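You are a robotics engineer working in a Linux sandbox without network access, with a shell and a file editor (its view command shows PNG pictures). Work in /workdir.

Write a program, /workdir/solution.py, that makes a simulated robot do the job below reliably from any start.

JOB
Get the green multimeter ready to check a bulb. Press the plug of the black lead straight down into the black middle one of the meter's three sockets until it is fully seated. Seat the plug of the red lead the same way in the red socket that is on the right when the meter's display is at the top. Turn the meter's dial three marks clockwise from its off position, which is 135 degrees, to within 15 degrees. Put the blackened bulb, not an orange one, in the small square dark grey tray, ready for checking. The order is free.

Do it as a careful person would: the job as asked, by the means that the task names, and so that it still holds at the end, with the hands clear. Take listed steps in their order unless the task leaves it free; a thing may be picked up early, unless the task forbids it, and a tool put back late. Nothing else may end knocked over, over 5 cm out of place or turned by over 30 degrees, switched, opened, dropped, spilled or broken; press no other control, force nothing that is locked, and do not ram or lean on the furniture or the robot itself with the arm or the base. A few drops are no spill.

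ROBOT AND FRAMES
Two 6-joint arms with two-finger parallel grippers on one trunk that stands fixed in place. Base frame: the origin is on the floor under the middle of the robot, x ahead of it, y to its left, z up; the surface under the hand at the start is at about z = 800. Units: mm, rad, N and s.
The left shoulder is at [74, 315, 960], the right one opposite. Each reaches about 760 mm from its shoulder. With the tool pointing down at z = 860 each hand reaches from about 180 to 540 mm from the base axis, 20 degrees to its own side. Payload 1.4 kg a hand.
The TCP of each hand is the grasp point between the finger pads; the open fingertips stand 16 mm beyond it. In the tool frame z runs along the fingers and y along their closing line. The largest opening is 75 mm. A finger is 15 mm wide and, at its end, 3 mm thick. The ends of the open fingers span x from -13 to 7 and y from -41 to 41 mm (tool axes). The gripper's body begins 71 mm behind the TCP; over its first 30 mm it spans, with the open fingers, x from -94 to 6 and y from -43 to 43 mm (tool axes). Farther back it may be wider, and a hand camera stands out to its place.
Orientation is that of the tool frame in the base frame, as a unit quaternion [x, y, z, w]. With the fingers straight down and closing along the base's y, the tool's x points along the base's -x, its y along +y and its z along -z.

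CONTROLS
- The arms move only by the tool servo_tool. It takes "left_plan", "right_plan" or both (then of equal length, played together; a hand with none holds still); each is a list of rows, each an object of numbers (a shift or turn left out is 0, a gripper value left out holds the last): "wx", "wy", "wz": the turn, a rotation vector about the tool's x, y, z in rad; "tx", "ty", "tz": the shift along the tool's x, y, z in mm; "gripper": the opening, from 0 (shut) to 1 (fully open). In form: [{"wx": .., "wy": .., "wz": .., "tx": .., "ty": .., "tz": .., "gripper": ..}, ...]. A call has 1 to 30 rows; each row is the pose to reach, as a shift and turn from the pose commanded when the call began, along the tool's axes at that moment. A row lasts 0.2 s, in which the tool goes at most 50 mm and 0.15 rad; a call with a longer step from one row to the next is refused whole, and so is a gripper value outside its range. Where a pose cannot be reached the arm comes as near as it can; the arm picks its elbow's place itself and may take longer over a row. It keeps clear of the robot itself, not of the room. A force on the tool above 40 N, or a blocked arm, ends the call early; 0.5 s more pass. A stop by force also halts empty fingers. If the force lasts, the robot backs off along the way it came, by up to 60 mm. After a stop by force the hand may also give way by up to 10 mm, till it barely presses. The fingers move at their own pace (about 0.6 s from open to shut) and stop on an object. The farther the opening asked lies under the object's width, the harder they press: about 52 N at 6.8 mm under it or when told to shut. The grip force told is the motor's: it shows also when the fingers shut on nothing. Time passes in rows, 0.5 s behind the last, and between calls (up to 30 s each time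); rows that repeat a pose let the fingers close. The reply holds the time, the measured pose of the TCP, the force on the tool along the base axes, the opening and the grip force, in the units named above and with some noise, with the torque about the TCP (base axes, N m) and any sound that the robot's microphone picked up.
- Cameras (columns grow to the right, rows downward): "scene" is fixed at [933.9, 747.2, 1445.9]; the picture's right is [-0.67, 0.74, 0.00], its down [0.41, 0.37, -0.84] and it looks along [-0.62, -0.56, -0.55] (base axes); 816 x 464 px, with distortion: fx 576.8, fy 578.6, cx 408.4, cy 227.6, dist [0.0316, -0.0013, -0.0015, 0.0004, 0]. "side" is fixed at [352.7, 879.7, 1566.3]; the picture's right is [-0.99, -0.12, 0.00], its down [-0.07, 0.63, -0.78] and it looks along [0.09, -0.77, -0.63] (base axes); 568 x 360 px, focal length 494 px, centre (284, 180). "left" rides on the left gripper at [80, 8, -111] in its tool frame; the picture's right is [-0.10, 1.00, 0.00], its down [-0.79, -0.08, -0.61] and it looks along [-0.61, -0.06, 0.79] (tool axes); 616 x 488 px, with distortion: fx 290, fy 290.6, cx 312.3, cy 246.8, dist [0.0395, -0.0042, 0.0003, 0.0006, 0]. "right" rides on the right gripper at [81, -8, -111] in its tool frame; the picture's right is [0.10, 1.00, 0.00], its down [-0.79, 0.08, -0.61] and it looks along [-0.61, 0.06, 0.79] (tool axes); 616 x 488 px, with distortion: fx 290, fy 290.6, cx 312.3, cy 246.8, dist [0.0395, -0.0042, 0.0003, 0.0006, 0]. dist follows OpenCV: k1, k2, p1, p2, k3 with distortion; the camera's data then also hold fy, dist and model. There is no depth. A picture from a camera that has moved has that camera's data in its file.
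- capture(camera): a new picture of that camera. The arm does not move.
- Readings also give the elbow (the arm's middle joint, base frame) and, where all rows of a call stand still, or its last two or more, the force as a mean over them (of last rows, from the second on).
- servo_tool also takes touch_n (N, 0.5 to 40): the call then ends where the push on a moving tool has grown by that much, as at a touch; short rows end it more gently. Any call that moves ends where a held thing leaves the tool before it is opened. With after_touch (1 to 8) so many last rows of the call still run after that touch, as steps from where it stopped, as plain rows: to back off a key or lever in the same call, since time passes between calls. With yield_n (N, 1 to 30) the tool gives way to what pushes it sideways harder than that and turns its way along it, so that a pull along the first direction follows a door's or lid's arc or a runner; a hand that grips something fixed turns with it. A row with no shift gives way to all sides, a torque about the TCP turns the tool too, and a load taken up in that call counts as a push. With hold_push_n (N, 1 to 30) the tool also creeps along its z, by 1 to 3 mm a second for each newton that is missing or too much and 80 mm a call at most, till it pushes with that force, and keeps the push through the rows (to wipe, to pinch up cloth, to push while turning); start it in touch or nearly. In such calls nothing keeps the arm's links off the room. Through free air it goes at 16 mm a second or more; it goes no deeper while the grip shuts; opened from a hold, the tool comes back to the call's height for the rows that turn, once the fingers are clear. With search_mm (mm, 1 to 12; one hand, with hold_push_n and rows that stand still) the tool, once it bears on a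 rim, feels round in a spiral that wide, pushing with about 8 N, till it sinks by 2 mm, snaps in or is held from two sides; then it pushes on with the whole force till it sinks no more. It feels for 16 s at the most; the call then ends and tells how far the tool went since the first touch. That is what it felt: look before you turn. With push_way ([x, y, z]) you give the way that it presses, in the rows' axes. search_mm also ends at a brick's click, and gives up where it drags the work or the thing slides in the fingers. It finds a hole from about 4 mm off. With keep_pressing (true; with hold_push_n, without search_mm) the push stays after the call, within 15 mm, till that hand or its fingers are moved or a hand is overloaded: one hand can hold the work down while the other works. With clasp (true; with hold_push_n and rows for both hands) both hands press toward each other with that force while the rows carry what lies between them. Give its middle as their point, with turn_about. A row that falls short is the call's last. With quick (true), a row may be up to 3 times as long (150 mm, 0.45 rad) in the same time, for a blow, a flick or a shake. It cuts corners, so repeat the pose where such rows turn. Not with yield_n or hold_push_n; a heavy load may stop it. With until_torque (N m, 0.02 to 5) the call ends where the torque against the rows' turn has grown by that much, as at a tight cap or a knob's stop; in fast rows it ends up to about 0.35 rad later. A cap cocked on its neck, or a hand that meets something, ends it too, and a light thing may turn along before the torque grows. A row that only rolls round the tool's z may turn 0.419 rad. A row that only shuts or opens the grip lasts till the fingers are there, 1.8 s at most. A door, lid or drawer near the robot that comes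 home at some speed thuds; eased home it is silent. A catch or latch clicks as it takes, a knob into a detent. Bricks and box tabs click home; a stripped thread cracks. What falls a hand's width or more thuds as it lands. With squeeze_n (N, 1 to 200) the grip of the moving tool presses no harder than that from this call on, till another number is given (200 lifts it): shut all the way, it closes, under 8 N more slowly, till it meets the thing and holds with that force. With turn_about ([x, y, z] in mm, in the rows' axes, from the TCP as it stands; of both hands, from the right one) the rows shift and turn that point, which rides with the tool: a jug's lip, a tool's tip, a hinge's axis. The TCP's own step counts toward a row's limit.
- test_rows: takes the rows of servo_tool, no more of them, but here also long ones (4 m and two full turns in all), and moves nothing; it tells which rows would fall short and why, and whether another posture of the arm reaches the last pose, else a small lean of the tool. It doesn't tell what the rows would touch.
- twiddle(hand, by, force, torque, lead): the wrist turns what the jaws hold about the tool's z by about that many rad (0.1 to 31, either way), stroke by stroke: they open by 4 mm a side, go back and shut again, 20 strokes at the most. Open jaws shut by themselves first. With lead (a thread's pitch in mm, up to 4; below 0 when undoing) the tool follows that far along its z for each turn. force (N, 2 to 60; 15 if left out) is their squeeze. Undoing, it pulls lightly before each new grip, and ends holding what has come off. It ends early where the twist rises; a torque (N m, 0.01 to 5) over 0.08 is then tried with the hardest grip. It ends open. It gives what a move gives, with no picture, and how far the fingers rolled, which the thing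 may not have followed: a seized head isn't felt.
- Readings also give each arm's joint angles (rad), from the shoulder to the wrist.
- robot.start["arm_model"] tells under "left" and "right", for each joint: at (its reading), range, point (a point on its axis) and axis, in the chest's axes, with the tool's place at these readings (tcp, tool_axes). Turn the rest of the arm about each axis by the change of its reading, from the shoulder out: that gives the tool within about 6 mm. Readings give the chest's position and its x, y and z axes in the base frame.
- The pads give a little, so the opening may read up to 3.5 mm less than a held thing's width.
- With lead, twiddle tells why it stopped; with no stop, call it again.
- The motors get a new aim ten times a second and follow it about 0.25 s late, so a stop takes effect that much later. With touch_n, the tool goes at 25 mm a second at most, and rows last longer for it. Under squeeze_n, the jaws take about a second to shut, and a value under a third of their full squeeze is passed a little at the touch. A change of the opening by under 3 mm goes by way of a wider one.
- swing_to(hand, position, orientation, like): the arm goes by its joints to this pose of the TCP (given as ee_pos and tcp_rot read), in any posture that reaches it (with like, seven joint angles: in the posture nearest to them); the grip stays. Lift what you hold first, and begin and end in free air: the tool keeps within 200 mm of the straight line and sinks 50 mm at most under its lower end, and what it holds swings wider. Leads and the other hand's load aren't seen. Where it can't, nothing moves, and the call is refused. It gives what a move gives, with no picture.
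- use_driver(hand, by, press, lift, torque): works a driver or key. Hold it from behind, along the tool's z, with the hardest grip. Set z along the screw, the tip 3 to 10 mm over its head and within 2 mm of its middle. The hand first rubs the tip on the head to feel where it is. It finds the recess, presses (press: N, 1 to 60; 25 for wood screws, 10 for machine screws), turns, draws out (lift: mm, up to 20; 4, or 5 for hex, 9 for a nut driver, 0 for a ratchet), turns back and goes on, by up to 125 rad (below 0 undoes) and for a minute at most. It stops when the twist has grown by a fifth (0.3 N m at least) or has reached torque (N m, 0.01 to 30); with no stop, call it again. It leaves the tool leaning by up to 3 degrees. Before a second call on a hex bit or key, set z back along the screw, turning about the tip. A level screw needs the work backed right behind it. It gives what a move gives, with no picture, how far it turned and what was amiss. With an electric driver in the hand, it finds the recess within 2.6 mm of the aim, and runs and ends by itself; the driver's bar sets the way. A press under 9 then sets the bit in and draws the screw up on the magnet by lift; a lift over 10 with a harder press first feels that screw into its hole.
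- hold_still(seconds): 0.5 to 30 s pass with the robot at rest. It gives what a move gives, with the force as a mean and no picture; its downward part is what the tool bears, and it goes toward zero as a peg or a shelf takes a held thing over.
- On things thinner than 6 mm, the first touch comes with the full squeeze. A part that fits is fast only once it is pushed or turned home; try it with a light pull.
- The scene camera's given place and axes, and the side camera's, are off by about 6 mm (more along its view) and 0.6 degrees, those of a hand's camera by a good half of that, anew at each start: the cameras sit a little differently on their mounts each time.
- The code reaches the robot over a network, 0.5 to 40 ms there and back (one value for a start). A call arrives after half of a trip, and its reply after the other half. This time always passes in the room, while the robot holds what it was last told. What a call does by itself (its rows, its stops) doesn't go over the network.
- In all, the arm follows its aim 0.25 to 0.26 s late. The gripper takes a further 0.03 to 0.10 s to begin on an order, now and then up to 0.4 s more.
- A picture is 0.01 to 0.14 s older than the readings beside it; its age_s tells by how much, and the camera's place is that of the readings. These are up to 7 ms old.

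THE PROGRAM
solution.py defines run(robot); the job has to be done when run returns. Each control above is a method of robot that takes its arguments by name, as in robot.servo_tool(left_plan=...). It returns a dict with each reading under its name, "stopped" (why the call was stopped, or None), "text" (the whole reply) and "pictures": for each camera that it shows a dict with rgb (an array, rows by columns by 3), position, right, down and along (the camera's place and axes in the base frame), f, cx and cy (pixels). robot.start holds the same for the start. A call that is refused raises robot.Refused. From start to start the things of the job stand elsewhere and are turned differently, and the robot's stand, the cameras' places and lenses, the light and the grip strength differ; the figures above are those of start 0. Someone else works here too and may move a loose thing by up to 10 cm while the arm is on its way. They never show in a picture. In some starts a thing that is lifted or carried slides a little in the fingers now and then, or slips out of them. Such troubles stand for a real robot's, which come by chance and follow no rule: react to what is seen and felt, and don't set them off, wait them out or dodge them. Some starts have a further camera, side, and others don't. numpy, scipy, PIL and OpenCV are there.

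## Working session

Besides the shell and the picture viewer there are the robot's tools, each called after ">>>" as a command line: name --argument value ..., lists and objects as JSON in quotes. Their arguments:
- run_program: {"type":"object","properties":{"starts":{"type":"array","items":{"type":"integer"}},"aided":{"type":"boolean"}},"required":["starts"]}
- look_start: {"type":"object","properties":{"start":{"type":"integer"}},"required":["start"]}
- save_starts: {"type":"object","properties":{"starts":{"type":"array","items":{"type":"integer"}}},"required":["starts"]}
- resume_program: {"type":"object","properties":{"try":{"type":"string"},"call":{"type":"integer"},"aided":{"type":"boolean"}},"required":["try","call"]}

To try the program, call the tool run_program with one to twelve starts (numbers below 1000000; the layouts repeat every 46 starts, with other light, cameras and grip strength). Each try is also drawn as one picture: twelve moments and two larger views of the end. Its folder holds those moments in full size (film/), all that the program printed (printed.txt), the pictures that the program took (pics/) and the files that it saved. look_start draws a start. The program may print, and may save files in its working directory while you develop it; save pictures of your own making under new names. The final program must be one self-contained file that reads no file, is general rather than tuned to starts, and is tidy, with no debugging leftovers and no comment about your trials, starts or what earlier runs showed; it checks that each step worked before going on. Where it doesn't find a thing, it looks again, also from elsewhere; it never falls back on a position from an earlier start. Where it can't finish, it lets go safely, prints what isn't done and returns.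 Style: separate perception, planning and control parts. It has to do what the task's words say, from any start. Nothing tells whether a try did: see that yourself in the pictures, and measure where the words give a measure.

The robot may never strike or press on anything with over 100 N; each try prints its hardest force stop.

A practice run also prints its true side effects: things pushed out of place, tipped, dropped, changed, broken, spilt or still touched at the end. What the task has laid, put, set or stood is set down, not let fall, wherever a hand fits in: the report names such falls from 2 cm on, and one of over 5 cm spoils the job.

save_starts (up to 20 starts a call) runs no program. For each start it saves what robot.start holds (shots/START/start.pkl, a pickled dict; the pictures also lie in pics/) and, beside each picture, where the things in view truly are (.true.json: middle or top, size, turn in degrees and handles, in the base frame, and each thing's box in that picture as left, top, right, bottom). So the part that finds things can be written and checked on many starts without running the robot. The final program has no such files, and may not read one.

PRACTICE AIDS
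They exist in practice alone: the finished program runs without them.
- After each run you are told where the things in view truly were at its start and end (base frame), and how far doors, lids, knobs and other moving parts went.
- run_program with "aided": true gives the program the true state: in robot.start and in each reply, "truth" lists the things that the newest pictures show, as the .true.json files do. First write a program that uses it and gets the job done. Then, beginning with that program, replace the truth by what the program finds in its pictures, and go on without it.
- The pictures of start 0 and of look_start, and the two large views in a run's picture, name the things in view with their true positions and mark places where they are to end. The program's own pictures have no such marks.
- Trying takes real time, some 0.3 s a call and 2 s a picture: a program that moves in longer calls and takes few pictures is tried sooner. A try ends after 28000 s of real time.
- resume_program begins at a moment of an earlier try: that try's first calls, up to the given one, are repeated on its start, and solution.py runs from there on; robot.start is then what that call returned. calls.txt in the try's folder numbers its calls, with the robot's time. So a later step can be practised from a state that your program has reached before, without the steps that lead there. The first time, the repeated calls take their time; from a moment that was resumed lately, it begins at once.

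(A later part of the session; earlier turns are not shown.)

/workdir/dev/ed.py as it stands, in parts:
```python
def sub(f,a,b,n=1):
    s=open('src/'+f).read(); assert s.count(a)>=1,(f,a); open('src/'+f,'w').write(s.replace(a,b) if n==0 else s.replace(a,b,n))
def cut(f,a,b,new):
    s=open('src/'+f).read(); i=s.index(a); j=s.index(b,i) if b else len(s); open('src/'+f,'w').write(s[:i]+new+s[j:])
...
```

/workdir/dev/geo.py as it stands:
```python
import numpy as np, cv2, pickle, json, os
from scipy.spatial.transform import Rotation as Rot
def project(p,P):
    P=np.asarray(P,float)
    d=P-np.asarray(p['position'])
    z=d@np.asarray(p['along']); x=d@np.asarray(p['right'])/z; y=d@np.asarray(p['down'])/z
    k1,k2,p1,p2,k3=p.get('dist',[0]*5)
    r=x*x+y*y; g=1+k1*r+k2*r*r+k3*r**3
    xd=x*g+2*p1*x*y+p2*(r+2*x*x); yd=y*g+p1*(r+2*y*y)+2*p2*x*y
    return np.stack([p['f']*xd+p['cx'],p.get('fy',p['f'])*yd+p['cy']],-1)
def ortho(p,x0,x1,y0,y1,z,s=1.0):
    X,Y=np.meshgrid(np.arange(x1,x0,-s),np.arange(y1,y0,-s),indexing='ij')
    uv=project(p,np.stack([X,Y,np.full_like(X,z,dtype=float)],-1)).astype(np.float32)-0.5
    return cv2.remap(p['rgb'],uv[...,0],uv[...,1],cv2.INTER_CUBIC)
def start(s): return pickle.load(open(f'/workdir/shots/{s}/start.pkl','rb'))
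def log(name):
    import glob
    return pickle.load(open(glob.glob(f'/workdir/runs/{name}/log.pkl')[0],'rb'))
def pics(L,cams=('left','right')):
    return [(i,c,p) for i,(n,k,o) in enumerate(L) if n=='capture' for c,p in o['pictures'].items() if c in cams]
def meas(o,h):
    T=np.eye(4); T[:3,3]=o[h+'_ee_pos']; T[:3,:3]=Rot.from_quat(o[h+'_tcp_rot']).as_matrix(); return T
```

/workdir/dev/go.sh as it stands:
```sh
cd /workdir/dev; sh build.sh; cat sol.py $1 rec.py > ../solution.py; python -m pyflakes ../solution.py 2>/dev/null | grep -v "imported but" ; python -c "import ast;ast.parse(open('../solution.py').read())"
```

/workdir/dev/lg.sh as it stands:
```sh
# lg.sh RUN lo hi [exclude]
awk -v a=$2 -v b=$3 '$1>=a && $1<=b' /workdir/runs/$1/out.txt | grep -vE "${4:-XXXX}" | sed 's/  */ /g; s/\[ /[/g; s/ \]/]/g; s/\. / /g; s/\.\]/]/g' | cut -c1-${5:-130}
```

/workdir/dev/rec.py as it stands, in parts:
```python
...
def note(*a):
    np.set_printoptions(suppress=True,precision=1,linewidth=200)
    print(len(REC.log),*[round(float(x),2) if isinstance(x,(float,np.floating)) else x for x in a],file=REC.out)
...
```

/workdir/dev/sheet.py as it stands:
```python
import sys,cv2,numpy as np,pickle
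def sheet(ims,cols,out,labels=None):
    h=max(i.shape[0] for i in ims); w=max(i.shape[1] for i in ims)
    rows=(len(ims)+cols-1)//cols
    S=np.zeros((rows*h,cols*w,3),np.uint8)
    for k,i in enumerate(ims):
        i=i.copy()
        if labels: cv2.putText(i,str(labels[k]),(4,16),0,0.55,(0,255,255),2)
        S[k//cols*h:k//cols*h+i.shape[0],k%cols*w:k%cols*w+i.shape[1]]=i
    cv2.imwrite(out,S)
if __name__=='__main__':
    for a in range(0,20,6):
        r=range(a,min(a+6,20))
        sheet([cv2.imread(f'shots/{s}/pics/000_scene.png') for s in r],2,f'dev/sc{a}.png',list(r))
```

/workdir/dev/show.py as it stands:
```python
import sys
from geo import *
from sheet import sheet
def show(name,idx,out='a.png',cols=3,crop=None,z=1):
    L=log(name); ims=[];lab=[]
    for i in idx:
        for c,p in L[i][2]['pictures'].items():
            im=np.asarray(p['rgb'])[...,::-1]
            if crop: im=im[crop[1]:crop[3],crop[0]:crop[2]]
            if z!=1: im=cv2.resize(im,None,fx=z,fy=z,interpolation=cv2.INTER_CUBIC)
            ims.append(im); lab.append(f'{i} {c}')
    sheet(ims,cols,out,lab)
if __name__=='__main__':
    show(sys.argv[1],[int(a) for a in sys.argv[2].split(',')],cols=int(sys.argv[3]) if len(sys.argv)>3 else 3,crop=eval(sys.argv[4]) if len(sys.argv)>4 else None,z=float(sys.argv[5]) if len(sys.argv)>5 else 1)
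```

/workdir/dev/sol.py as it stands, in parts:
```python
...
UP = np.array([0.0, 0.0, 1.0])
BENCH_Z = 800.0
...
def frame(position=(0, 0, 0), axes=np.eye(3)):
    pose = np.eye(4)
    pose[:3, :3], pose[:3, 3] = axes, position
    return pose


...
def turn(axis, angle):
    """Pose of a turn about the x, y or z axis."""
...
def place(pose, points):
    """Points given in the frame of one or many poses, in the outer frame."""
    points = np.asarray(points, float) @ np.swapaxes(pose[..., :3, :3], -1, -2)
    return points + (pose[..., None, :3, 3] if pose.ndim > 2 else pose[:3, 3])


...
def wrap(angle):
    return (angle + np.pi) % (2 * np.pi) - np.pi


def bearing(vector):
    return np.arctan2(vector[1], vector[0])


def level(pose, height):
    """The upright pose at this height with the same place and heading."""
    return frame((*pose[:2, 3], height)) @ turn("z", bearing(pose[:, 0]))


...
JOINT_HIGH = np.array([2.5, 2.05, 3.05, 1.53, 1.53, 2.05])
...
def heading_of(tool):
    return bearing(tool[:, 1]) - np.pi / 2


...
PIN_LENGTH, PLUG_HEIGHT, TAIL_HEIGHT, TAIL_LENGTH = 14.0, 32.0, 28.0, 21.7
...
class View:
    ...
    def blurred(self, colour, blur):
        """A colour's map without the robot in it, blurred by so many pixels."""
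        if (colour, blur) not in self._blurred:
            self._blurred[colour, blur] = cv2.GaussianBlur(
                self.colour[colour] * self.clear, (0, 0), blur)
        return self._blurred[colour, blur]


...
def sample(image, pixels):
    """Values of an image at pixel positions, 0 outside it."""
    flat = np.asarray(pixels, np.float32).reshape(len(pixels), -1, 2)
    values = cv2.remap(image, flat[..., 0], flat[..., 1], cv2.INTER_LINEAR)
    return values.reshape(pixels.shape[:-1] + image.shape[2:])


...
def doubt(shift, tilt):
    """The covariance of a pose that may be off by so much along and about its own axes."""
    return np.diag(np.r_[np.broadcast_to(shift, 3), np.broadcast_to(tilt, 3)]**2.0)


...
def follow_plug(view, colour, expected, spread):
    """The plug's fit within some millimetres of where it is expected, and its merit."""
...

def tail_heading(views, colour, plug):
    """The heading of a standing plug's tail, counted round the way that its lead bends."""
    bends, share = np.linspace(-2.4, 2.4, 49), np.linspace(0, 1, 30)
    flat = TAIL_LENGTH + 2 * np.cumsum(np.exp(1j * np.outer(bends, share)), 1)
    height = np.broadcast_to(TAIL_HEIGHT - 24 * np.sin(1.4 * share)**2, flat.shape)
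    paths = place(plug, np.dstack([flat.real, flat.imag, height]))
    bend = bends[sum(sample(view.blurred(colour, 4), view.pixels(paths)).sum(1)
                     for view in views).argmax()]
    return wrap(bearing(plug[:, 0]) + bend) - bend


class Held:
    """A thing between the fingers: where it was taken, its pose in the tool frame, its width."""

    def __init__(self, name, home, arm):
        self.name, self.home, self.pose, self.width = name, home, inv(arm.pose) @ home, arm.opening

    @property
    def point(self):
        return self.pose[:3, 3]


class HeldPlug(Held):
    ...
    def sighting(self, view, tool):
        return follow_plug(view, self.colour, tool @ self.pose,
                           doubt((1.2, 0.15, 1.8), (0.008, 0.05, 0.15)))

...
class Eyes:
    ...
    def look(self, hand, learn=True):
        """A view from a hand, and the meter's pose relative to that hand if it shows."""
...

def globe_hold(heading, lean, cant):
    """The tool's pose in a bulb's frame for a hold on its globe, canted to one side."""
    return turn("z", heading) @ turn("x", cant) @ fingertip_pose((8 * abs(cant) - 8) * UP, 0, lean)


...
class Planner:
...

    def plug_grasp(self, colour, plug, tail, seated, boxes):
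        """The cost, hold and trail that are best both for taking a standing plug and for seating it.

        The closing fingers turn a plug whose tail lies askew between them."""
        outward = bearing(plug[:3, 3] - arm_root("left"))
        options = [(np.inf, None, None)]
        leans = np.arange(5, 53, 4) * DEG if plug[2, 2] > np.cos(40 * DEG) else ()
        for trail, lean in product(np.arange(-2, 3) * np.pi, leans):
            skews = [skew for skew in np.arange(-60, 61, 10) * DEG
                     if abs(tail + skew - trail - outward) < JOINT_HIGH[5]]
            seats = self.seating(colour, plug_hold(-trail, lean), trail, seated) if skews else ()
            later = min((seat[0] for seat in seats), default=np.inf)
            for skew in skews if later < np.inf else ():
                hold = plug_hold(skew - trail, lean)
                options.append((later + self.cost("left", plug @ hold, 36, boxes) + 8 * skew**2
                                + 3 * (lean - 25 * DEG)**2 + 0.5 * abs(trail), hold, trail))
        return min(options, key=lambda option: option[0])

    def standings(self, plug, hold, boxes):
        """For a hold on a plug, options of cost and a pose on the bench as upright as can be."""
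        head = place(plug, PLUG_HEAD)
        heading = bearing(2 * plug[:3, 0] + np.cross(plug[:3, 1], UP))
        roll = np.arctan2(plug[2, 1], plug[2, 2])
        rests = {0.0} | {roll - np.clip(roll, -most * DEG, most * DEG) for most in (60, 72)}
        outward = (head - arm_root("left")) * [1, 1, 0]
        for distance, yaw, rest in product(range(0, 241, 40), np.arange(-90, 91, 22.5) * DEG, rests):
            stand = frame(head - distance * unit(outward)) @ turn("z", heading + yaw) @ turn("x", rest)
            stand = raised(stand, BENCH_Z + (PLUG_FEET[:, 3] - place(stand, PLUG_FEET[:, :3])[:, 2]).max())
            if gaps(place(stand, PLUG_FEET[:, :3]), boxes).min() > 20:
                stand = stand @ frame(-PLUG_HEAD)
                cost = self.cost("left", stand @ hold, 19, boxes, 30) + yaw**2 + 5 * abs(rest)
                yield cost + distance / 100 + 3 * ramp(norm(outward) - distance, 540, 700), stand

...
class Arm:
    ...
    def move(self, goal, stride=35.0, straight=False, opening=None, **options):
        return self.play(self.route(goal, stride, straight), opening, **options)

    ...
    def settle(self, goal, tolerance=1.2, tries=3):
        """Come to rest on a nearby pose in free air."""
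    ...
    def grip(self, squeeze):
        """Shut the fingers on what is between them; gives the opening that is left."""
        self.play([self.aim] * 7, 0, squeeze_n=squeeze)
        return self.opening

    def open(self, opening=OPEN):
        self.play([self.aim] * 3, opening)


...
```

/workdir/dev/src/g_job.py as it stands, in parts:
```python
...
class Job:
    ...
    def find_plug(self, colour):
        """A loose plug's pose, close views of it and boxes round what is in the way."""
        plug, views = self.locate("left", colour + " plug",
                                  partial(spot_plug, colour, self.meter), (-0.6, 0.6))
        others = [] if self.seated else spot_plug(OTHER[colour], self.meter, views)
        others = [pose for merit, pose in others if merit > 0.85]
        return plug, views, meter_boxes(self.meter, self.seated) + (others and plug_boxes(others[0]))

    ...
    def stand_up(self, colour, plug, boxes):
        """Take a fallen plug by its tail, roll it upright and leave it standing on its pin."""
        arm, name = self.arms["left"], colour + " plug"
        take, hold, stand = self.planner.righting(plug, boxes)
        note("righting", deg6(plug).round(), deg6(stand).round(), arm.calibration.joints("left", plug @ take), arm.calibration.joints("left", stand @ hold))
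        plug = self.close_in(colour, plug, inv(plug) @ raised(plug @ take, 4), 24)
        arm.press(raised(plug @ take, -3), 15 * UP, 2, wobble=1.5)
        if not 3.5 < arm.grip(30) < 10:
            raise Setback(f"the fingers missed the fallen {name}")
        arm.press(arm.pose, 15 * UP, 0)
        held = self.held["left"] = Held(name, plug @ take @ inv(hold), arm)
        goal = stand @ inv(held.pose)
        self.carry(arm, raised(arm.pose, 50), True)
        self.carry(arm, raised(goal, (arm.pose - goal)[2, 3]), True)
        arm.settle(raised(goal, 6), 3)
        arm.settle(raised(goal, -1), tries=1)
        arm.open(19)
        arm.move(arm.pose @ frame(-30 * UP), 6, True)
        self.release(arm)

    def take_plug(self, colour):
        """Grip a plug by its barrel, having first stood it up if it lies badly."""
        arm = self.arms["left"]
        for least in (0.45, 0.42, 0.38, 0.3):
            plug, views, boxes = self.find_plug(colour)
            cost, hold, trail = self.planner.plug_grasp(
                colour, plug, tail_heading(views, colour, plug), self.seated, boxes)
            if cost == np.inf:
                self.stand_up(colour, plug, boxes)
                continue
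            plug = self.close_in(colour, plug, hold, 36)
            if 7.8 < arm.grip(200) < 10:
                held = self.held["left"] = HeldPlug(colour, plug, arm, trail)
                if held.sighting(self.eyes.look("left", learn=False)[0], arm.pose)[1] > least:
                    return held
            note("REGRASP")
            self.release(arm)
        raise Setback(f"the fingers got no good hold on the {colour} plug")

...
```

```bash
cd /workdir/dev; sh lg.sh 021_start654 195 255 XXXX 150; cat rec.py
```

```text
195 spot_plug black 1 0.84 [521 308 799 31 -22 79] 0.84 [523 283 833 -157 25 13]
197 meter fit 77 0.93 [0.7 1.5 -1.6 0.7 0 0.4]
199 meter fit none
199 spot_plug black 2 0.91 [531 259 802 -72 10 -10] 0.9 [530 259 803 -72 10 -10]
201 meter fit 71 0.96 [-1.9 0.7 1.5 -0.3 0 -0.3]
203 meter fit 50 0.93 [3.4 -1.8 -0.2 0.2 0.5 0.7]
203 spot_plug black 2 0.92 [531 256 802 -75 11 -10] 0.91 [531 257 803 -76 12 -10]
203 no direct hold
203 righting [531 256 802 -75 11 -10] [537 280 800 0 0 -12] [0.1 0.6 1.9 -0 0.3 0] [-0.4 0.8 2.1 -0.8 -0.8 0.8]
205 meter fit 100 0.84 [-1 0.4 -0.3 -0.6 -0.4 0.4]
205 follow black 0.83 46 0.82 [2.6 1.9 0.8 2.4 -1.7 -0.9]
206 settled [-0.1 0.7 -1.3]
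207 meter fit 42 0.54 [2.3 5.8 -1.1 -0.5 -2.4 1.4]
207 follow black 0.77 44 0.86 [-0.3 0.9 -7.2 -1.1 0.2 0.6]
210 settled [0.8 0.7 0.2]
211 meter fit none
211 follow black 0.87 40 0.95 [-0.1 0.2 1.2 -0.6 -0.2 -0.7]
213 grip left 6.0 31.2
215 TRUE black lead plug [526.0, 282.0, 847.0] 102.0 79
216 TRUE black lead plug [529.0, 294.0, 851.0] 82.0 6
217 TRUE black lead plug [527.0, 295.0, 831.0] 82.0 5
217 settled [0.7 1.7 -1]
218 settled [0.8 1.6 0.3]
219 TRUE black lead plug [527.0, 299.0, 816.0] 80.0 7
220 TRUE black lead plug [528.0, 301.0, 816.0] 80.0 18
221 TRUE black lead plug [530.0, 307.0, 813.0] 79.0 40
222 TRUE black lead plug [532.0, 312.0, 805.0] 81.0 75
225 meter fit 85 0.88 [5.2 -2.8 0.2 0.7 1.2 -1.5]
227 meter fit none
227 spot_plug black 2 0.96 [532 286 800 -74 14 -13] 0.96 [532 285 800 -74 14 -13]
227 no direct hold
227 righting [532 286 800 -74 14 -13] [540 309 800 0 0 -16] [0.1 0.8 1.5 0.5 0.3 0.2] [-0.3 0.8 2 -0.4 -0.9 0.7]
229 meter fit 121 0.88 [0.1 -0.3 1.5 0.1 0.4 -0.5]
229 follow black 0.87 50 0.86 [0.6 -0.5 1.1 1.8 0.1 0.1]
230 settled [-0.1 1 -2.4]
231 meter fit 74 0.72 [-2.1 -0 -0.7 -0 -0.2 0.3]
231 follow black 0.88 53 0.95 [-0.4 -0.4 0.1 -0.9 1.1 0.2]
234 settled [-0.8 0.8 -0.8]
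235 meter fit 55 0.6 [-1.6 -0.9 -0 -0 -0.2 1.3]
235 follow black 0.87 52 0.95 [0.5 1.4 0.2 0.3 -0.1 -0.2]
237 grip left 5.9 31.3
239 TRUE black lead plug [531.0, 313.0, 846.0] 91.0 77
240 TRUE black lead plug [535.0, 325.0, 852.0] 76.0 5
241 TRUE black lead plug [531.0, 324.0, 828.0] 75.0 4
241 settled [-0.3 1.1 -2.1]
242 settled [1.3 0.7 -0.3]
243 TRUE black lead plug [533.0, 325.0, 816.0] 75.0 11
244 TRUE black lead plug [535.0, 331.0, 814.0] 75.0 35
245 TRUE black lead plug [538.0, 336.0, 806.0] 79.0 73
249 meter fit 109 0.89 [0.5 -0.7 -0.8 -0.1 0.4 -0.2]
251 meter fit none
251 spot_plug black 2 0.94 [538 310 798 -73 16 -16] 0.94 [538 310 797 -73 16 -16]
251 no direct hold
251 righting [538 310 798 -73 16 -16] [546 332 800 0 0 -20] [0.2 0.8 1.4 0.6 0.4 0.3] [-0.2 0.7 2 -0.6 -0.8 0.8]
253 meter fit 118 0.86 [-0.7 -0.4 0.8 0 0.1 -0.3]
253 follow black 0.85 50 0.85 [0.2 -1 2.4 1.6 0.5 -0.2]
254 settled [0.4 0.9 -0.9]
255 meter fit 70 0.65 [-2.6 0.1 -0.1 0.2 -0.3 0.4]
255 follow black 0.85 51 0.91 [-0.3 -0.5 0.8 -0.6 1.2 0.6]


import pickle, sys, time, traceback
class Rec:
    def __init__(s,robot):
        s.r=robot; s.start=robot.start; s.Refused=robot.Refused; s.log=[]; s.job=None; s.out=open('out.txt','w'); s.tr={}
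    def __getattr__(s,n):
        f=getattr(s.r,n)
        def g(**k):
            out=f(**k); s.log.append((n,k,out))
            for t in out.get('truth',[]):
                if any(w in t['name'] for w in('plug','bulb','tray','probe')) or t['name'].endswith('meter'):
                    o=s.tr.get(t['name']); c=np.array(t['centre'])
                    if o is None or norm(c-o[0])>6 or abs(t['tilt']-o[1])>8:
                        note('   TRUE',t['name'],t['centre'],t['yaw'],t['tilt']); s.tr[t['name']]=c,t['tilt']
            if n!='capture':
                extra=[l for l in out['text'].split('\n') if not l.startswith(('left_','right_','chest','clock','left joints','right joints','stops so far'))]
                if extra: note('   reply',*extra)
            return out
        return g
    def save(s): pickle.dump([('start',{},s.start)]+s.log,open('log.pkl','wb')); s.out.close()
def note(*a):
    np.set_printoptions(suppress=True,precision=1,linewidth=200)
    print(len(REC.log),*[round(float(x),2) if isinstance(x,(float,np.floating)) else x for x in a],file=REC.out)
def keep(**k): REC.log[-1][2].setdefault('dbg',{}).update(k)
def deg6(T): return None if T is None else unscrew(T)/[1,1,1,DEG,DEG,DEG]
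def spy(owner,name,after):
    g=globals(); f=g.get(name) if owner is None else getattr(owner,name,None)
    if f is None: return
    def w(*a,**k):
        r=f(*a,**k); after(r,*a,**k); return r
    if owner is None: g[name]=w
    else: setattr(owner,name,w)
def _look(r,s,hand,*a,**k):
    keep(pose=r[0].pose,tool=s.arms[hand].pose,meter=s.calibration.meter(),clear=np.packbits(r[0].clear>0),seen=r[1],mount=s.mounts[hand])
spy(Eyes,'look',_look)
spy(Eyes,'blank_robot',lambda r,s,*a:keep(pose=r.pose,meter=s.calibration.meter(),clear=np.packbits(r.clear>0)))
spy(None,'fit_meter',lambda f,v,g,*a:note('  meter fit',*((f.matched,f.share,deg6(inv(g)@f.pose)) if f else ['none'])))
spy(None,'fit_mount',lambda r,h,*a:note('mount',h,r[1],r[0][:3,3]))
spy(None,'spot_meter',lambda r,v:note('spot meter',deg6(r[0]),r[1]))
spy(None,'read_dial',lambda r,*a:note('dial',None if r is None else round(r/DEG)))
def spy_spot(name):
    f=globals()[name]
    def w(*a):
        r=sorted(f(*a),key=lambda c:-c[0]); note(name,a[0] if isinstance(a[0],str) else '',len(a[-1]),*[x for m,p in r[:2] for x in(m,deg6(p).round())]); return r
    globals()[name]=w
_depth=[0]
def _wrap_depth():
    f=spot_plug
    def w(*a):
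        _depth[0]+=1
        try: return list(f(*a))
        finally: _depth[0]-=1
    globals()['spot_plug']=w
_wrap_depth()
for _n in('spot_plug','spot_bulb','spot_tray'): spy_spot(_n)
def _follow(r,v,c,e,s,*a,**k):
    if not _depth[0]: note('  follow',c,r[1],r[0].matched,r[0].share,deg6(inv(e)@r[0].pose)); keep(plug=r[0].pose,expected=e,spread=s,colour=c)
spy(None,'follow_plug',_follow)
spy(Planner,'plug_grasp',lambda r,*a:note('plug grasp lean',round(np.arccos(-r[1][2,2])/DEG),'skew',round(wrap(heading_of(r[1])+r[2])/DEG),'trail',round(r[2]/DEG),'tail',round(a[3]/DEG),'cost',r[0]) if r[0]<np.inf else note('no direct hold'))
spy(Planner,'bulb_grasp',lambda r,*a:note('bulb grasp lean',round(np.arccos(-r[2,2])/DEG),'heading',round(bearing(r[:,1])/DEG-90)))
spy(Planner,'dial_stroke',lambda r,*a:note('stroke',r[0],r[1],len(r[2]),'lean',round(np.arccos(-r[2][0][2,2])/DEG)))
spy(Arm,'grip',lambda r,s,*a:note('grip',s.hand,r,s.readings[s.hand+'_finger_force']))
spy(Arm,'settle',lambda r,s,g,*a,**k:note('  settled',s.pose[:3,3]-g[:3,3]))
spy(Setback,'__init__',lambda r,s,*a:note('SETBACK',*a))
_run=run
def run(robot):
    global REC
    REC=Rec(robot)
    try: _run(REC)
    except Exception: note("CRASH",traceback.format_exc())
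    finally: REC.save()
```

```bash
cd /workdir/dev; cat x8.py; cat ed.py; sh lg.sh 021_start654 120 190 "meter fit|follow|settled" 130 | head -60; grep -n "" ../runs/021_start654/calls.txt | sed -n 186,190p | cut -c1-150
```

```text
def run(robot):
    job=Job(robot); job.clear_hands(); job.sight_meter("left"); arm=job.arms["left"]
    for colour in ("red","black"):
        try:
            held=job.take_plug(colour)
            opts=[]
            for r in (-70,70):
              for dist in (0,40,80,120):
                inward = unit((arm_root("left") - held.home[:3, 3]) * [1, 1, 0])
                g=frame(inward*dist)@raised(level(held.home,800)@turn("x",r*DEG),25)@inv(held.pose)
                opts.append((job.planner.cost("left",g,19,meter_boxes(job.meter),30)+dist/50,g))
            g=cheapest(opts,"no topple")
            job.carry(arm,raised(arm.pose,30),True); job.carry(arm,raised(g,30),True); job.carry(arm,g,True); arm.open(30); arm.move(arm.pose @ frame(-30 * UP), 6, True); job.release(arm)
        except Setback: job.let_go()
        for k in range(3):
            try:
                note("STEP",colour); job.seat_plug(colour); break
            except Setback: job.let_go()
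    job.clear_hands()
def sub(f,a,b,n=1):
    s=open('src/'+f).read(); assert s.count(a)>=1,(f,a); open('src/'+f,'w').write(s.replace(a,b) if n==0 else s.replace(a,b,n))
def cut(f,a,b,new):
    s=open('src/'+f).read(); i=s.index(a); j=s.index(b,i) if b else len(s); open('src/'+f,'w').write(s[:i]+new+s[j:])
A,B,C,D,E,F,G='a_geometry.py b_view.py c_things.py d_calibration.py e_planning.py f_control.py g_job.py'.split()
122 spot_plug red 1 0.82 [688 161 802 -40 -68 151] 0.81 [688 162 801 -43 -66 149]
126 spot_plug red 2 0.62 [672 115 793 -0 -83 -153] 0.57 [670 117 792 -0 -75 -160]
130 spot_plug red 2 0.62 [745 -46 797 -8 -67 105] 0.6 [735 -37 802 65 16 -43]
134 spot_plug red 2 0.62 [712 -63 809 -69 77 -48] 0.61 [727 -86 798 27 102 139]
135 spot_plug red 1 0.95 [501 229 800 7 0 -41] 0.93 [500 228 799 7 0 -41]
139 spot_plug red 2 0.95 [516 220 801 8 -2 -42] 0.95 [515 219 801 8 -1 -42]
139 spot_plug black 2 0.91 [529 256 800 -3 3 -16] 0.91 [529 256 801 -2 3 -17]
139 plug grasp lean 41 skew 0 trail 0 tail -42 cost 1.78
146 grip left 8.9 50.5
148 TRUE black lead plug [526.0, 272.0, 815.0] 82.0 27
148 TRUE red lead plug [507.0, 220.0, 944.0] 49.0 8
149 TRUE black lead plug [528.0, 281.0, 806.0] 87.0 75
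149 TRUE red lead plug [630.0, 113.0, 969.0] 91.0 1
150 TRUE red lead plug [641.0, 109.0, 894.0] 91.0 2
152 TRUE red lead plug [642.0, 108.0, 866.0] 92.0 3
154 TRUE red lead plug [642.0, 108.0, 859.0] 92.0 2
163 TRUE red lead plug [646.0, 109.0, 853.0] 92.0 2
163 landed [0 0] [1.9 -2.3 -0.9]
165 pressed [3.3 -0.8 -0.5]
169 TRUE red lead plug [645.0, 110.0, 863.0] 92.0 2
172 TRUE red lead plug [644.0, 110.0, 857.0] 92.0 2
177 landed [-2.4 0.5] [-2.4 1 -0.9]
178 TRUE red lead plug [642.0, 112.0, 847.0] 92.0 4
179 pressed [-0.9 0.5 -6.6]
180 TRUE red lead plug [642.0, 113.0, 840.0] 92.0 3
180 reply heard: snap
181 pushed 12 True 12.83 91.54
183 pushed 15 True 12.92 113.07
187 STEP the black plug is not seated
190 spot_plug black 1 0.8 [692 272 804 -42 -69 144] 0.8 [675 246 822 3 158 82]
186:186 302.5 s servo_tool
187:187 304.2 s servo_tool
188:188 305.6 s servo_tool
189:189 305.6 s capture
190:190 305.8 s capture
```

```bash
cd /workdir/dev; cp -r src src_021; cat > e.py <<'EOF'
from ed import *
cut(C,'def tail_heading','class Held:','''def tail_heading(views, colour, plug):
    """The heading of a plug's tail, counted round the way that its lead bends."""
    bends, share = np.linspace(-2.4, 2.4, 49), np.linspace(0, 1, 30)
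    end, heading = place(plug, (TAIL_LENGTH, 0, TAIL_HEIGHT)), bearing(plug[:, 0])
    flat = 2 * np.cumsum(np.exp(1j * (heading + np.outer(bends, share))), 1)
    drop = np.broadcast_to((BENCH_Z + 4 - end[2]) * np.sin(1.4 * share)**2, flat.shape)
    pixels = [view.pixels(end + np.dstack([flat.real, flat.imag, drop])) for view in views]
    bend = bends[sum(sample(view.blurred(colour, 4), path).sum(1)
                     for view, path in zip(views, pixels)).argmax()]
    return wrap(heading + bend) - bend


''')
sub(E,'''def globe_hold(''','''def loose_hold(hold):
    """From a hold on a standing plug, the tool's pose with the fingers upright round its tail."""
    root, cant = TAIL_HEIGHT * UP, np.arctan2(hold[1, 2], -hold[2, 2])
    return frame(root + [8, 0, -8]) @ turn("x", -cant) @ frame(-root) @ hold


def globe_hold(''')
sub(E,'def plug_grasp(self, colour, plug, tail, seated, boxes):','def plug_grasp(self, colour, plug, tail, seated, boxes, facing=None):')
sub(E,'''                     if abs(tail + skew - trail - outward) < JOINT_HIGH[5]]''','''                     if abs(tail + skew - trail - outward) < JOINT_HIGH[5]
                     and (facing is None or abs(wrap(tail + skew - trail - facing)) < 0.2)]''')
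sub(E,'''                yield cost + distance / 100 +''','''                cost += min(5, self.cost("left", level(stand, BENCH_Z) @ loose_hold(hold), 19, boxes))
                yield cost + distance / 100 +''')
sub(G,'''"""Take a fallen plug by its tail, roll it upright and leave it standing on its pin."""''','''"""Take a fallen plug by its tail and stand it on its pin, loose between the fingers."""''')
cut(G,'''        arm.open(19)
        arm.move(arm.pose @ frame(-30''','''            if 7.8 < arm.grip(200)''','''        del self.held["left"]
        self.seen[name] = level(stand, BENCH_Z)
        arm.move(self.seen[name] @ loose_hold(hold), 17, True, opening=16)
        return self.seen[name]

    def slide_to_barrel(self, colour, plug, hold):
        """Slide the loose fingers along a plug's tail into a hold; gives its pose as last seen."""
        arm = self.arms["left"]
        for short in (12, 0, None):
            fit, merit = follow_plug(self.eyes.look("left")[0], colour, plug, doubt(3, (0.15, 0.08, 0.12)))
            plug = fit.pose if merit > 0.4 else plug
            if short is not None:
                upright = plug @ turn("x", -np.arctan2(plug[2, 1], plug[2, 2]))
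                arm.settle(upright @ frame((short, 0, 0)) @ hold, 3 if short else 1.5)
        return plug

    def take_plug(self, colour):
        """Grip a plug by its barrel, having first stood it up if it lies badly."""
        arm = self.arms["left"]
        for least in (0.45, 0.42, 0.38, 0.3):
            plug, views, boxes = self.find_plug(colour)
            tail = tail_heading(views, colour, plug)
            cost, hold, trail = self.planner.plug_grasp(colour, plug, tail, self.seated, boxes)
            approach = partial(self.close_in, opening=36)
            if cost == np.inf:
                plug, approach = self.stand_up(colour, plug, boxes), self.slide_to_barrel
                tail += wrap(bearing(plug[:, 0]) - tail)
                cost, hold, trail = self.planner.plug_grasp(
                    colour, plug, tail, self.seated, boxes, heading_of(arm.pose))
            if cost < np.inf:
                plug = approach(colour, plug, hold)
''')
cut(G,'''            if 7.8 < arm.grip(200)''','''            note("REGRASP")''','''                if 7.8 < arm.grip(200) < 10:
                    held = self.held["left"] = HeldPlug(colour, plug, arm, trail)
                    if held.sighting(self.eyes.look("left", learn=False)[0], arm.pose)[1] > least:
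                        return held
''')
EOF
python e.py; sh go.sh none.py; grep -n "def take_plug" -A26 src/g_job.py
```

```text
267:    def take_plug(self, colour):
268-        """Grip a plug by its barrel, having first stood it up if it lies badly."""
269-        arm = self.arms["left"]
270-        for least in (0.45, 0.42, 0.38, 0.3):
271-            plug, views, boxes = self.find_plug(colour)
272-            tail = tail_heading(views, colour, plug)
273-            cost, hold, trail = self.planner.plug_grasp(colour, plug, tail, self.seated, boxes)
274-            approach = partial(self.close_in, opening=36)
275-            if cost == np.inf:
276-                plug, approach = self.stand_up(colour, plug, boxes), self.slide_to_barrel
277-                tail += wrap(bearing(plug[:, 0]) - tail)
278-                cost, hold, trail = self.planner.plug_grasp(
279-                    colour, plug, tail, self.seated, boxes, heading_of(arm.pose))
280-            if cost < np.inf:
281-                plug = approach(colour, plug, hold)
282-                if 7.8 < arm.grip(200) < 10:
283-                    held = self.held["left"] = HeldPlug(colour, plug, arm, trail)
284-                    if held.sighting(self.eyes.look("left", learn=False)[0], arm.pose)[1] > least:
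285-                        return held
286-            note("REGRASP")
287-            self.release(arm)
288-        raise Setback(f"the fingers got no good hold on the {colour} plug")
289-
290-    def over_seat(self, held, seat, height):
291-        """The tool's pose with the pin's tip this high over the mouth of its socket."""
292-        return raised(self.meter @ seat, SEATED_DEPTH + height) @ inv(held.pose)
293-
```

>>> run_program --starts '[654]' --aided true

```text
start 654: the program ran to its end; ended at 450 s after 286 calls; force stops 0; side effects: none; picture: runs/022_start654/film.png
truly, at the start (base frame, mm): black lead plug middle [525.0, 264.0, 816.0], turned 75.0 degrees; green multimeter middle [624.0, 43.0, 819.0], turned 89.0 degrees; red lead plug middle [508.0, 221.0, 816.0], turned 49.0 degrees; green multimeter dial middle [641.0, 43.0, 843.0], turned to 0.0 degrees (shut 0.0, open 180.0); blackened bulb middle [580.0, -101.0, 811.0], turned -90.0 degrees; small tray middle [404.0, -21.0, 810.0], turned 178.0 degrees; relay middle [660.0, -250.0, 820.0], turned -40.0 degrees; left bench drawer middle [505.0, 140.0, 684.0], slid to 0.0 (shut 0.0, open 320.0); green ring lug middle [675.0, -364.0, 803.0], turned -89.0 degrees; black bench probe middle [678.0, 266.0, 805.0], turned 174.0 degrees; green multimeter rel button middle [598.0, 69.0, 840.0], slid to -0.0 (shut 0.0, open 2.0); green multimeter max button middle [598.0, 52.0, 840.0], slid to -0.0 (shut 0.0, open 2.0); yellow ring lug middle [709.0, -352.0, 803.0], turned -93.0 degrees; right bench drawer middle [505.0, -540.0, 684.0], slid to 0.0 (shut 0.0, open 320.0); indicator bulb middle [707.0, 382.0, 811.0], turned -50.0 degrees; red bench probe middle [678.0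, 154.0, 805.0], turned -174.0 degrees
truly, at the end (base frame, mm): black lead plug middle [705.0, 64.0, 841.0], turned 96.0 degrees; green multimeter middle [619.0, 54.0, 819.0], turned 96.0 degrees; red lead plug middle [703.0, 87.0, 841.0], turned 104.0 degrees; green multimeter dial middle [636.0, 56.0, 843.0], turned to 134.9 degrees (shut 0.0, open 180.0); blackened bulb middle [414.0, -13.0, 815.0], turned -156.0 degrees; small tray middle [404.0, -21.0, 810.0], turned 178.0 degrees; blue ring lug middle [641.0, -376.0, 803.0], turned -85.0 degrees; right bench drawer middle [505.0, -540.0, 684.0], slid to 0.0 (shut 0.0, open 320.0); green ring lug middle [675.0, -364.0, 803.0], turned -89.0 degrees; relay middle [660.0, -250.0, 820.0], turned -40.0 degrees; yellow ring lug middle [709.0, -352.0, 803.0], turned -93.0 degrees; socket wrench middle [665.0, -584.0, 806.0], turned -81.0 degrees; left bench drawer middle [505.0, 140.0, 684.0], slid to 0.0 (shut 0.0, open 320.0)
truly, parts that move: green multimeter dial turns from 0 (shut) to 180 (open) degrees: 0 at the start, 0 to 135.6 on the way, 134.9 at the end; left bench drawer slides from 0 (shut) to 320 (open) mm: 0 at the start, 0 to 0 on the way, 0 at the end; green multimeter rel button slides from 0 (shut) to 2 (open) mm: -0 at the start, -0 to -0 on the way, -0 at the end; green multimeter max button slides from 0 (shut) to 2 (open) mm: -0 at the start, -0 to -0 on the way, -0 at the end; right bench drawer slides from 0 (shut) to 320 (open) mm: 0 at the start, 0 to 0 on the way, 0 at the end; green multimeter hold button slides from 0 (shut) to 2 (open) mm: -0 at the start, -0 to -0 on the way, -0 at the end; green multimeter light button slides from 0 (shut) to 2 (open) mm: -0 at the start, -0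 to -0 on the way, -0 at the end; tester power switch turns from -16 (shut) to 16 (open) degrees: -16 at the start, -16 to -16 on the way, -16 at the end
```

```bash
cd /workdir/dev; sh lg.sh 022_start654 200 265 "meter fit" 130
```

```text
200 follow black 0.95 51 0.94 [1 -0.9 -0.1 3.3 -0.4 -1.1]
202 settled [-0.5 -0.7 -0.5]
203 follow black 0.93 51 0.96 [1.3 0.4 -0.5 0.9 0.2 -1.3]
204 grip left 9.0 50.8
205 follow black 0.8 32 0.97 [-0.9 -0.2 -0.3 -0.2 0.6 -0.4]
206 TRUE black lead plug [521.0, 288.0, 945.0] 67.0 1
207 TRUE black lead plug [631.0, 101.0, 972.0] 95.0 3
208 TRUE black lead plug [644.0, 96.0, 892.0] 95.0 6
209 follow black 0.81 18 1.0 [-0.7 -0.2 -0.3 -0.1 0.1 -0.3]
210 TRUE black lead plug [647.0, 95.0, 903.0] 95.0 5
211 TRUE black lead plug [627.0, 113.0, 861.0] 96.0 8
212 TRUE black lead plug [633.0, 110.0, 878.0] 96.0 7
213 follow black 0.82 18 1.0 [-0.7 -0.2 -0.4 -0.2 -0.1 -1]
214 TRUE black lead plug [656.0, 111.0, 884.0] 97.0 3
214 settled [0.1 0.8 1.8]
215 follow black 0.77 17 0.89 [-0.6 -0.2 -0.5 -0.1 0.1 -0.6]
216 TRUE black lead plug [654.0, 112.0, 899.0] 97.0 4
217 TRUE black lead plug [591.0, 100.0, 903.0] 76.0 14
219 spot meter [569.2 110.6 834.5 -1.4 0.1 95] 0.77
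220 TRUE black lead plug [577.0, 112.0, 932.0] 77.0 17
221 expected False True
222 TRUE black lead plug [581.0, 111.0, 960.0] 77.0 16
223 TRUE black lead plug [625.0, 123.0, 944.0] 98.0 7
224 TRUE black lead plug [642.0, 116.0, 891.0] 98.0 6
225 follow black 0.78 18 0.95 [-0.8 -0.2 -0.4 -0.1 0.4 -0.4]
226 TRUE black lead plug [643.0, 115.0, 867.0] 98.0 6
226 settled [-0.1 1.4 2.3]
227 follow black 0.79 18 0.95 [-0.7 -0.1 -0.5 -0.1 0.3 -0.6]
228 TRUE black lead plug [643.0, 113.0, 858.0] 98.0 6
228 settled [-0.5 1.1 0.6]
229 follow black 0.78 18 0.95 [-0.8 -0.1 -0.5 -0.1 0.6 -0.4]
235 TRUE black lead plug [645.0, 113.0, 851.0] 97.0 6
235 landed [0 0] [0.5 -0.2 -2.9]
237 pressed [1 0.5 -6.6]
238 TRUE black lead plug [643.0, 115.0, 840.0] 97.0 6
238 reply heard: snap
239 pushed 12 True 11.87 94.0
241 pushed 15 True 12.14 112.83
245 STEP the meter is not back in its place
247 dial 136
247 stroke left 28 10 lean 45
250 settled [-0.7 1.6 -1.8]
252 settled [-0.9 1.2 -0.2]
253 grip left 7.7 39.6
254 TRUE black lead plug [706.0, 63.0, 842.0] 96.0 1
254 TRUE green multimeter [620.0, 54.0, 819.0] 96.0 0
254 TRUE red lead plug [704.0, 86.0, 842.0] 104.0 0
254 TRUE black bench probe [681.0, 286.0, 806.0] 167.0 2
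256 TRUE black bench probe [684.0, 279.0, 806.0] 171.0 2
259 spot meter [630.4 59.6 835.6 -2.1 -1.3 94.6] 0.67
261 dial 136
261 STEP the dial is not set
263 dial 137
263 STEP the blackened bulb is not in the tray
```

```bash
cd /workdir/dev; sh lg.sh 022_start654 135 200 "meter fit|follow|settled" 130 | grep -E "black|STEP|grasp|righting"; sh lg.sh 022_start654 200 230 "follow" 130; python show.py 022_start654 209,213,215,221 2
```

```text
137 spot_plug black 2 0.91 [529 256 799 -3 3 -17] 0.9 [530 257 798 -3 2 -17]
137 plug grasp lean 45 skew 0 trail 0 tail -42 cost 1.74
146 TRUE black lead plug [526.0, 272.0, 815.0] 82.0 26
147 TRUE black lead plug [528.0, 281.0, 806.0] 87.0 75
150 TRUE black bench probe [677.0, 275.0, 805.0] 175.0 1
171 STEP the black plug is not seated
174 spot_plug black 1 0.81 [689 295 797 -29 -72 146] 0.77 [693 286 803 -50 -63 137]
178 spot_plug black 2 0.55 [670 289 786 -9 -43 169] 0.5 [663 270 808 -6 -43 169]
179 spot_plug black 1 0.84 [523 284 834 -158 24 14] 0.83 [520 304 798 25 -11 70]
183 spot_plug black 2 0.92 [528 257 803 -76 11 -10] 0.91 [528 258 803 -77 11 -9]
183 righting [528 257 803 -76 11 -10] [534 281 800 0 0 -35] [0.1 0.6 1.9 -0 0.3 0] [-0.3 0.7 2.4 -1.2 -0.4 1.1]
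191 TRUE black lead plug [526.0, 280.0, 805.0] 103.0 84
191 TRUE black bench probe [672.0, 290.0, 805.0] 169.0 1
193 TRUE black lead plug [524.0, 279.0, 849.0] 110.0 84
194 TRUE black lead plug [527.0, 291.0, 852.0] 58.0 11
195 TRUE black lead plug [523.0, 290.0, 827.0] 58.0 10
196 TRUE black lead plug [525.0, 291.0, 821.0] 58.0 10
197 plug grasp lean 41 skew 0 trail 0 tail -35 cost 1.82
199 TRUE black lead plug [523.0, 289.0, 816.0] 67.0 1
200 meter fit 98 0.56 [-8 -1.2 0.1 -0.3 0.2 -0.4]
202 settled [-0.5 -0.7 -0.5]
203 meter fit none
204 grip left 9.0 50.8
205 meter fit none
206 TRUE black lead plug [521.0, 288.0, 945.0] 67.0 1
207 TRUE black lead plug [631.0, 101.0, 972.0] 95.0 3
208 TRUE black lead plug [644.0, 96.0, 892.0] 95.0 6
209 meter fit 39 0.74 [15.7 -1 1.8 0.1 1 0.3]
210 TRUE black lead plug [647.0, 95.0, 903.0] 95.0 5
211 TRUE black lead plug [627.0, 113.0, 861.0] 96.0 8
212 TRUE black lead plug [633.0, 110.0, 878.0] 96.0 7
213 meter fit 56 0.75 [-3.6 -12.5 12.8 -2.4 1.9 0.1]
214 TRUE black lead plug [656.0, 111.0, 884.0] 97.0 3
214 settled [0.1 0.8 1.8]
215 meter fit none
216 TRUE black lead plug [654.0, 112.0, 899.0] 97.0 4
217 TRUE black lead plug [591.0, 100.0, 903.0] 76.0 14
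218 meter fit none
219 spot meter [569.2 110.6 834.5 -1.4 0.1 95] 0.77
220 TRUE black lead plug [577.0, 112.0, 932.0] 77.0 17
221 meter fit 128 0.91 [-9.1 15.3 -17.2 2.9 -1.3 0.2]
221 expected False True
222 TRUE black lead plug [581.0, 111.0, 960.0] 77.0 16
223 TRUE black lead plug [625.0, 123.0, 944.0] 98.0 7
224 TRUE black lead plug [642.0, 116.0, 891.0] 98.0 6
225 meter fit 35 0.81 [-1.3 -0.3 2.6 -0.7 0.6 -0.1]
226 TRUE black lead plug [643.0, 115.0, 867.0] 98.0 6
226 settled [-0.1 1.4 2.3]
227 meter fit 47 0.8 [-0.6 -1.3 -0.6 -0.3 0.3 -0.2]
228 TRUE black lead plug [643.0, 113.0, 858.0] 98.0 6
228 settled [-0.5 1.1 0.6]
229 meter fit 51 0.8 [0.9 -0.5 -0.1 -0 -0 0.1]
```

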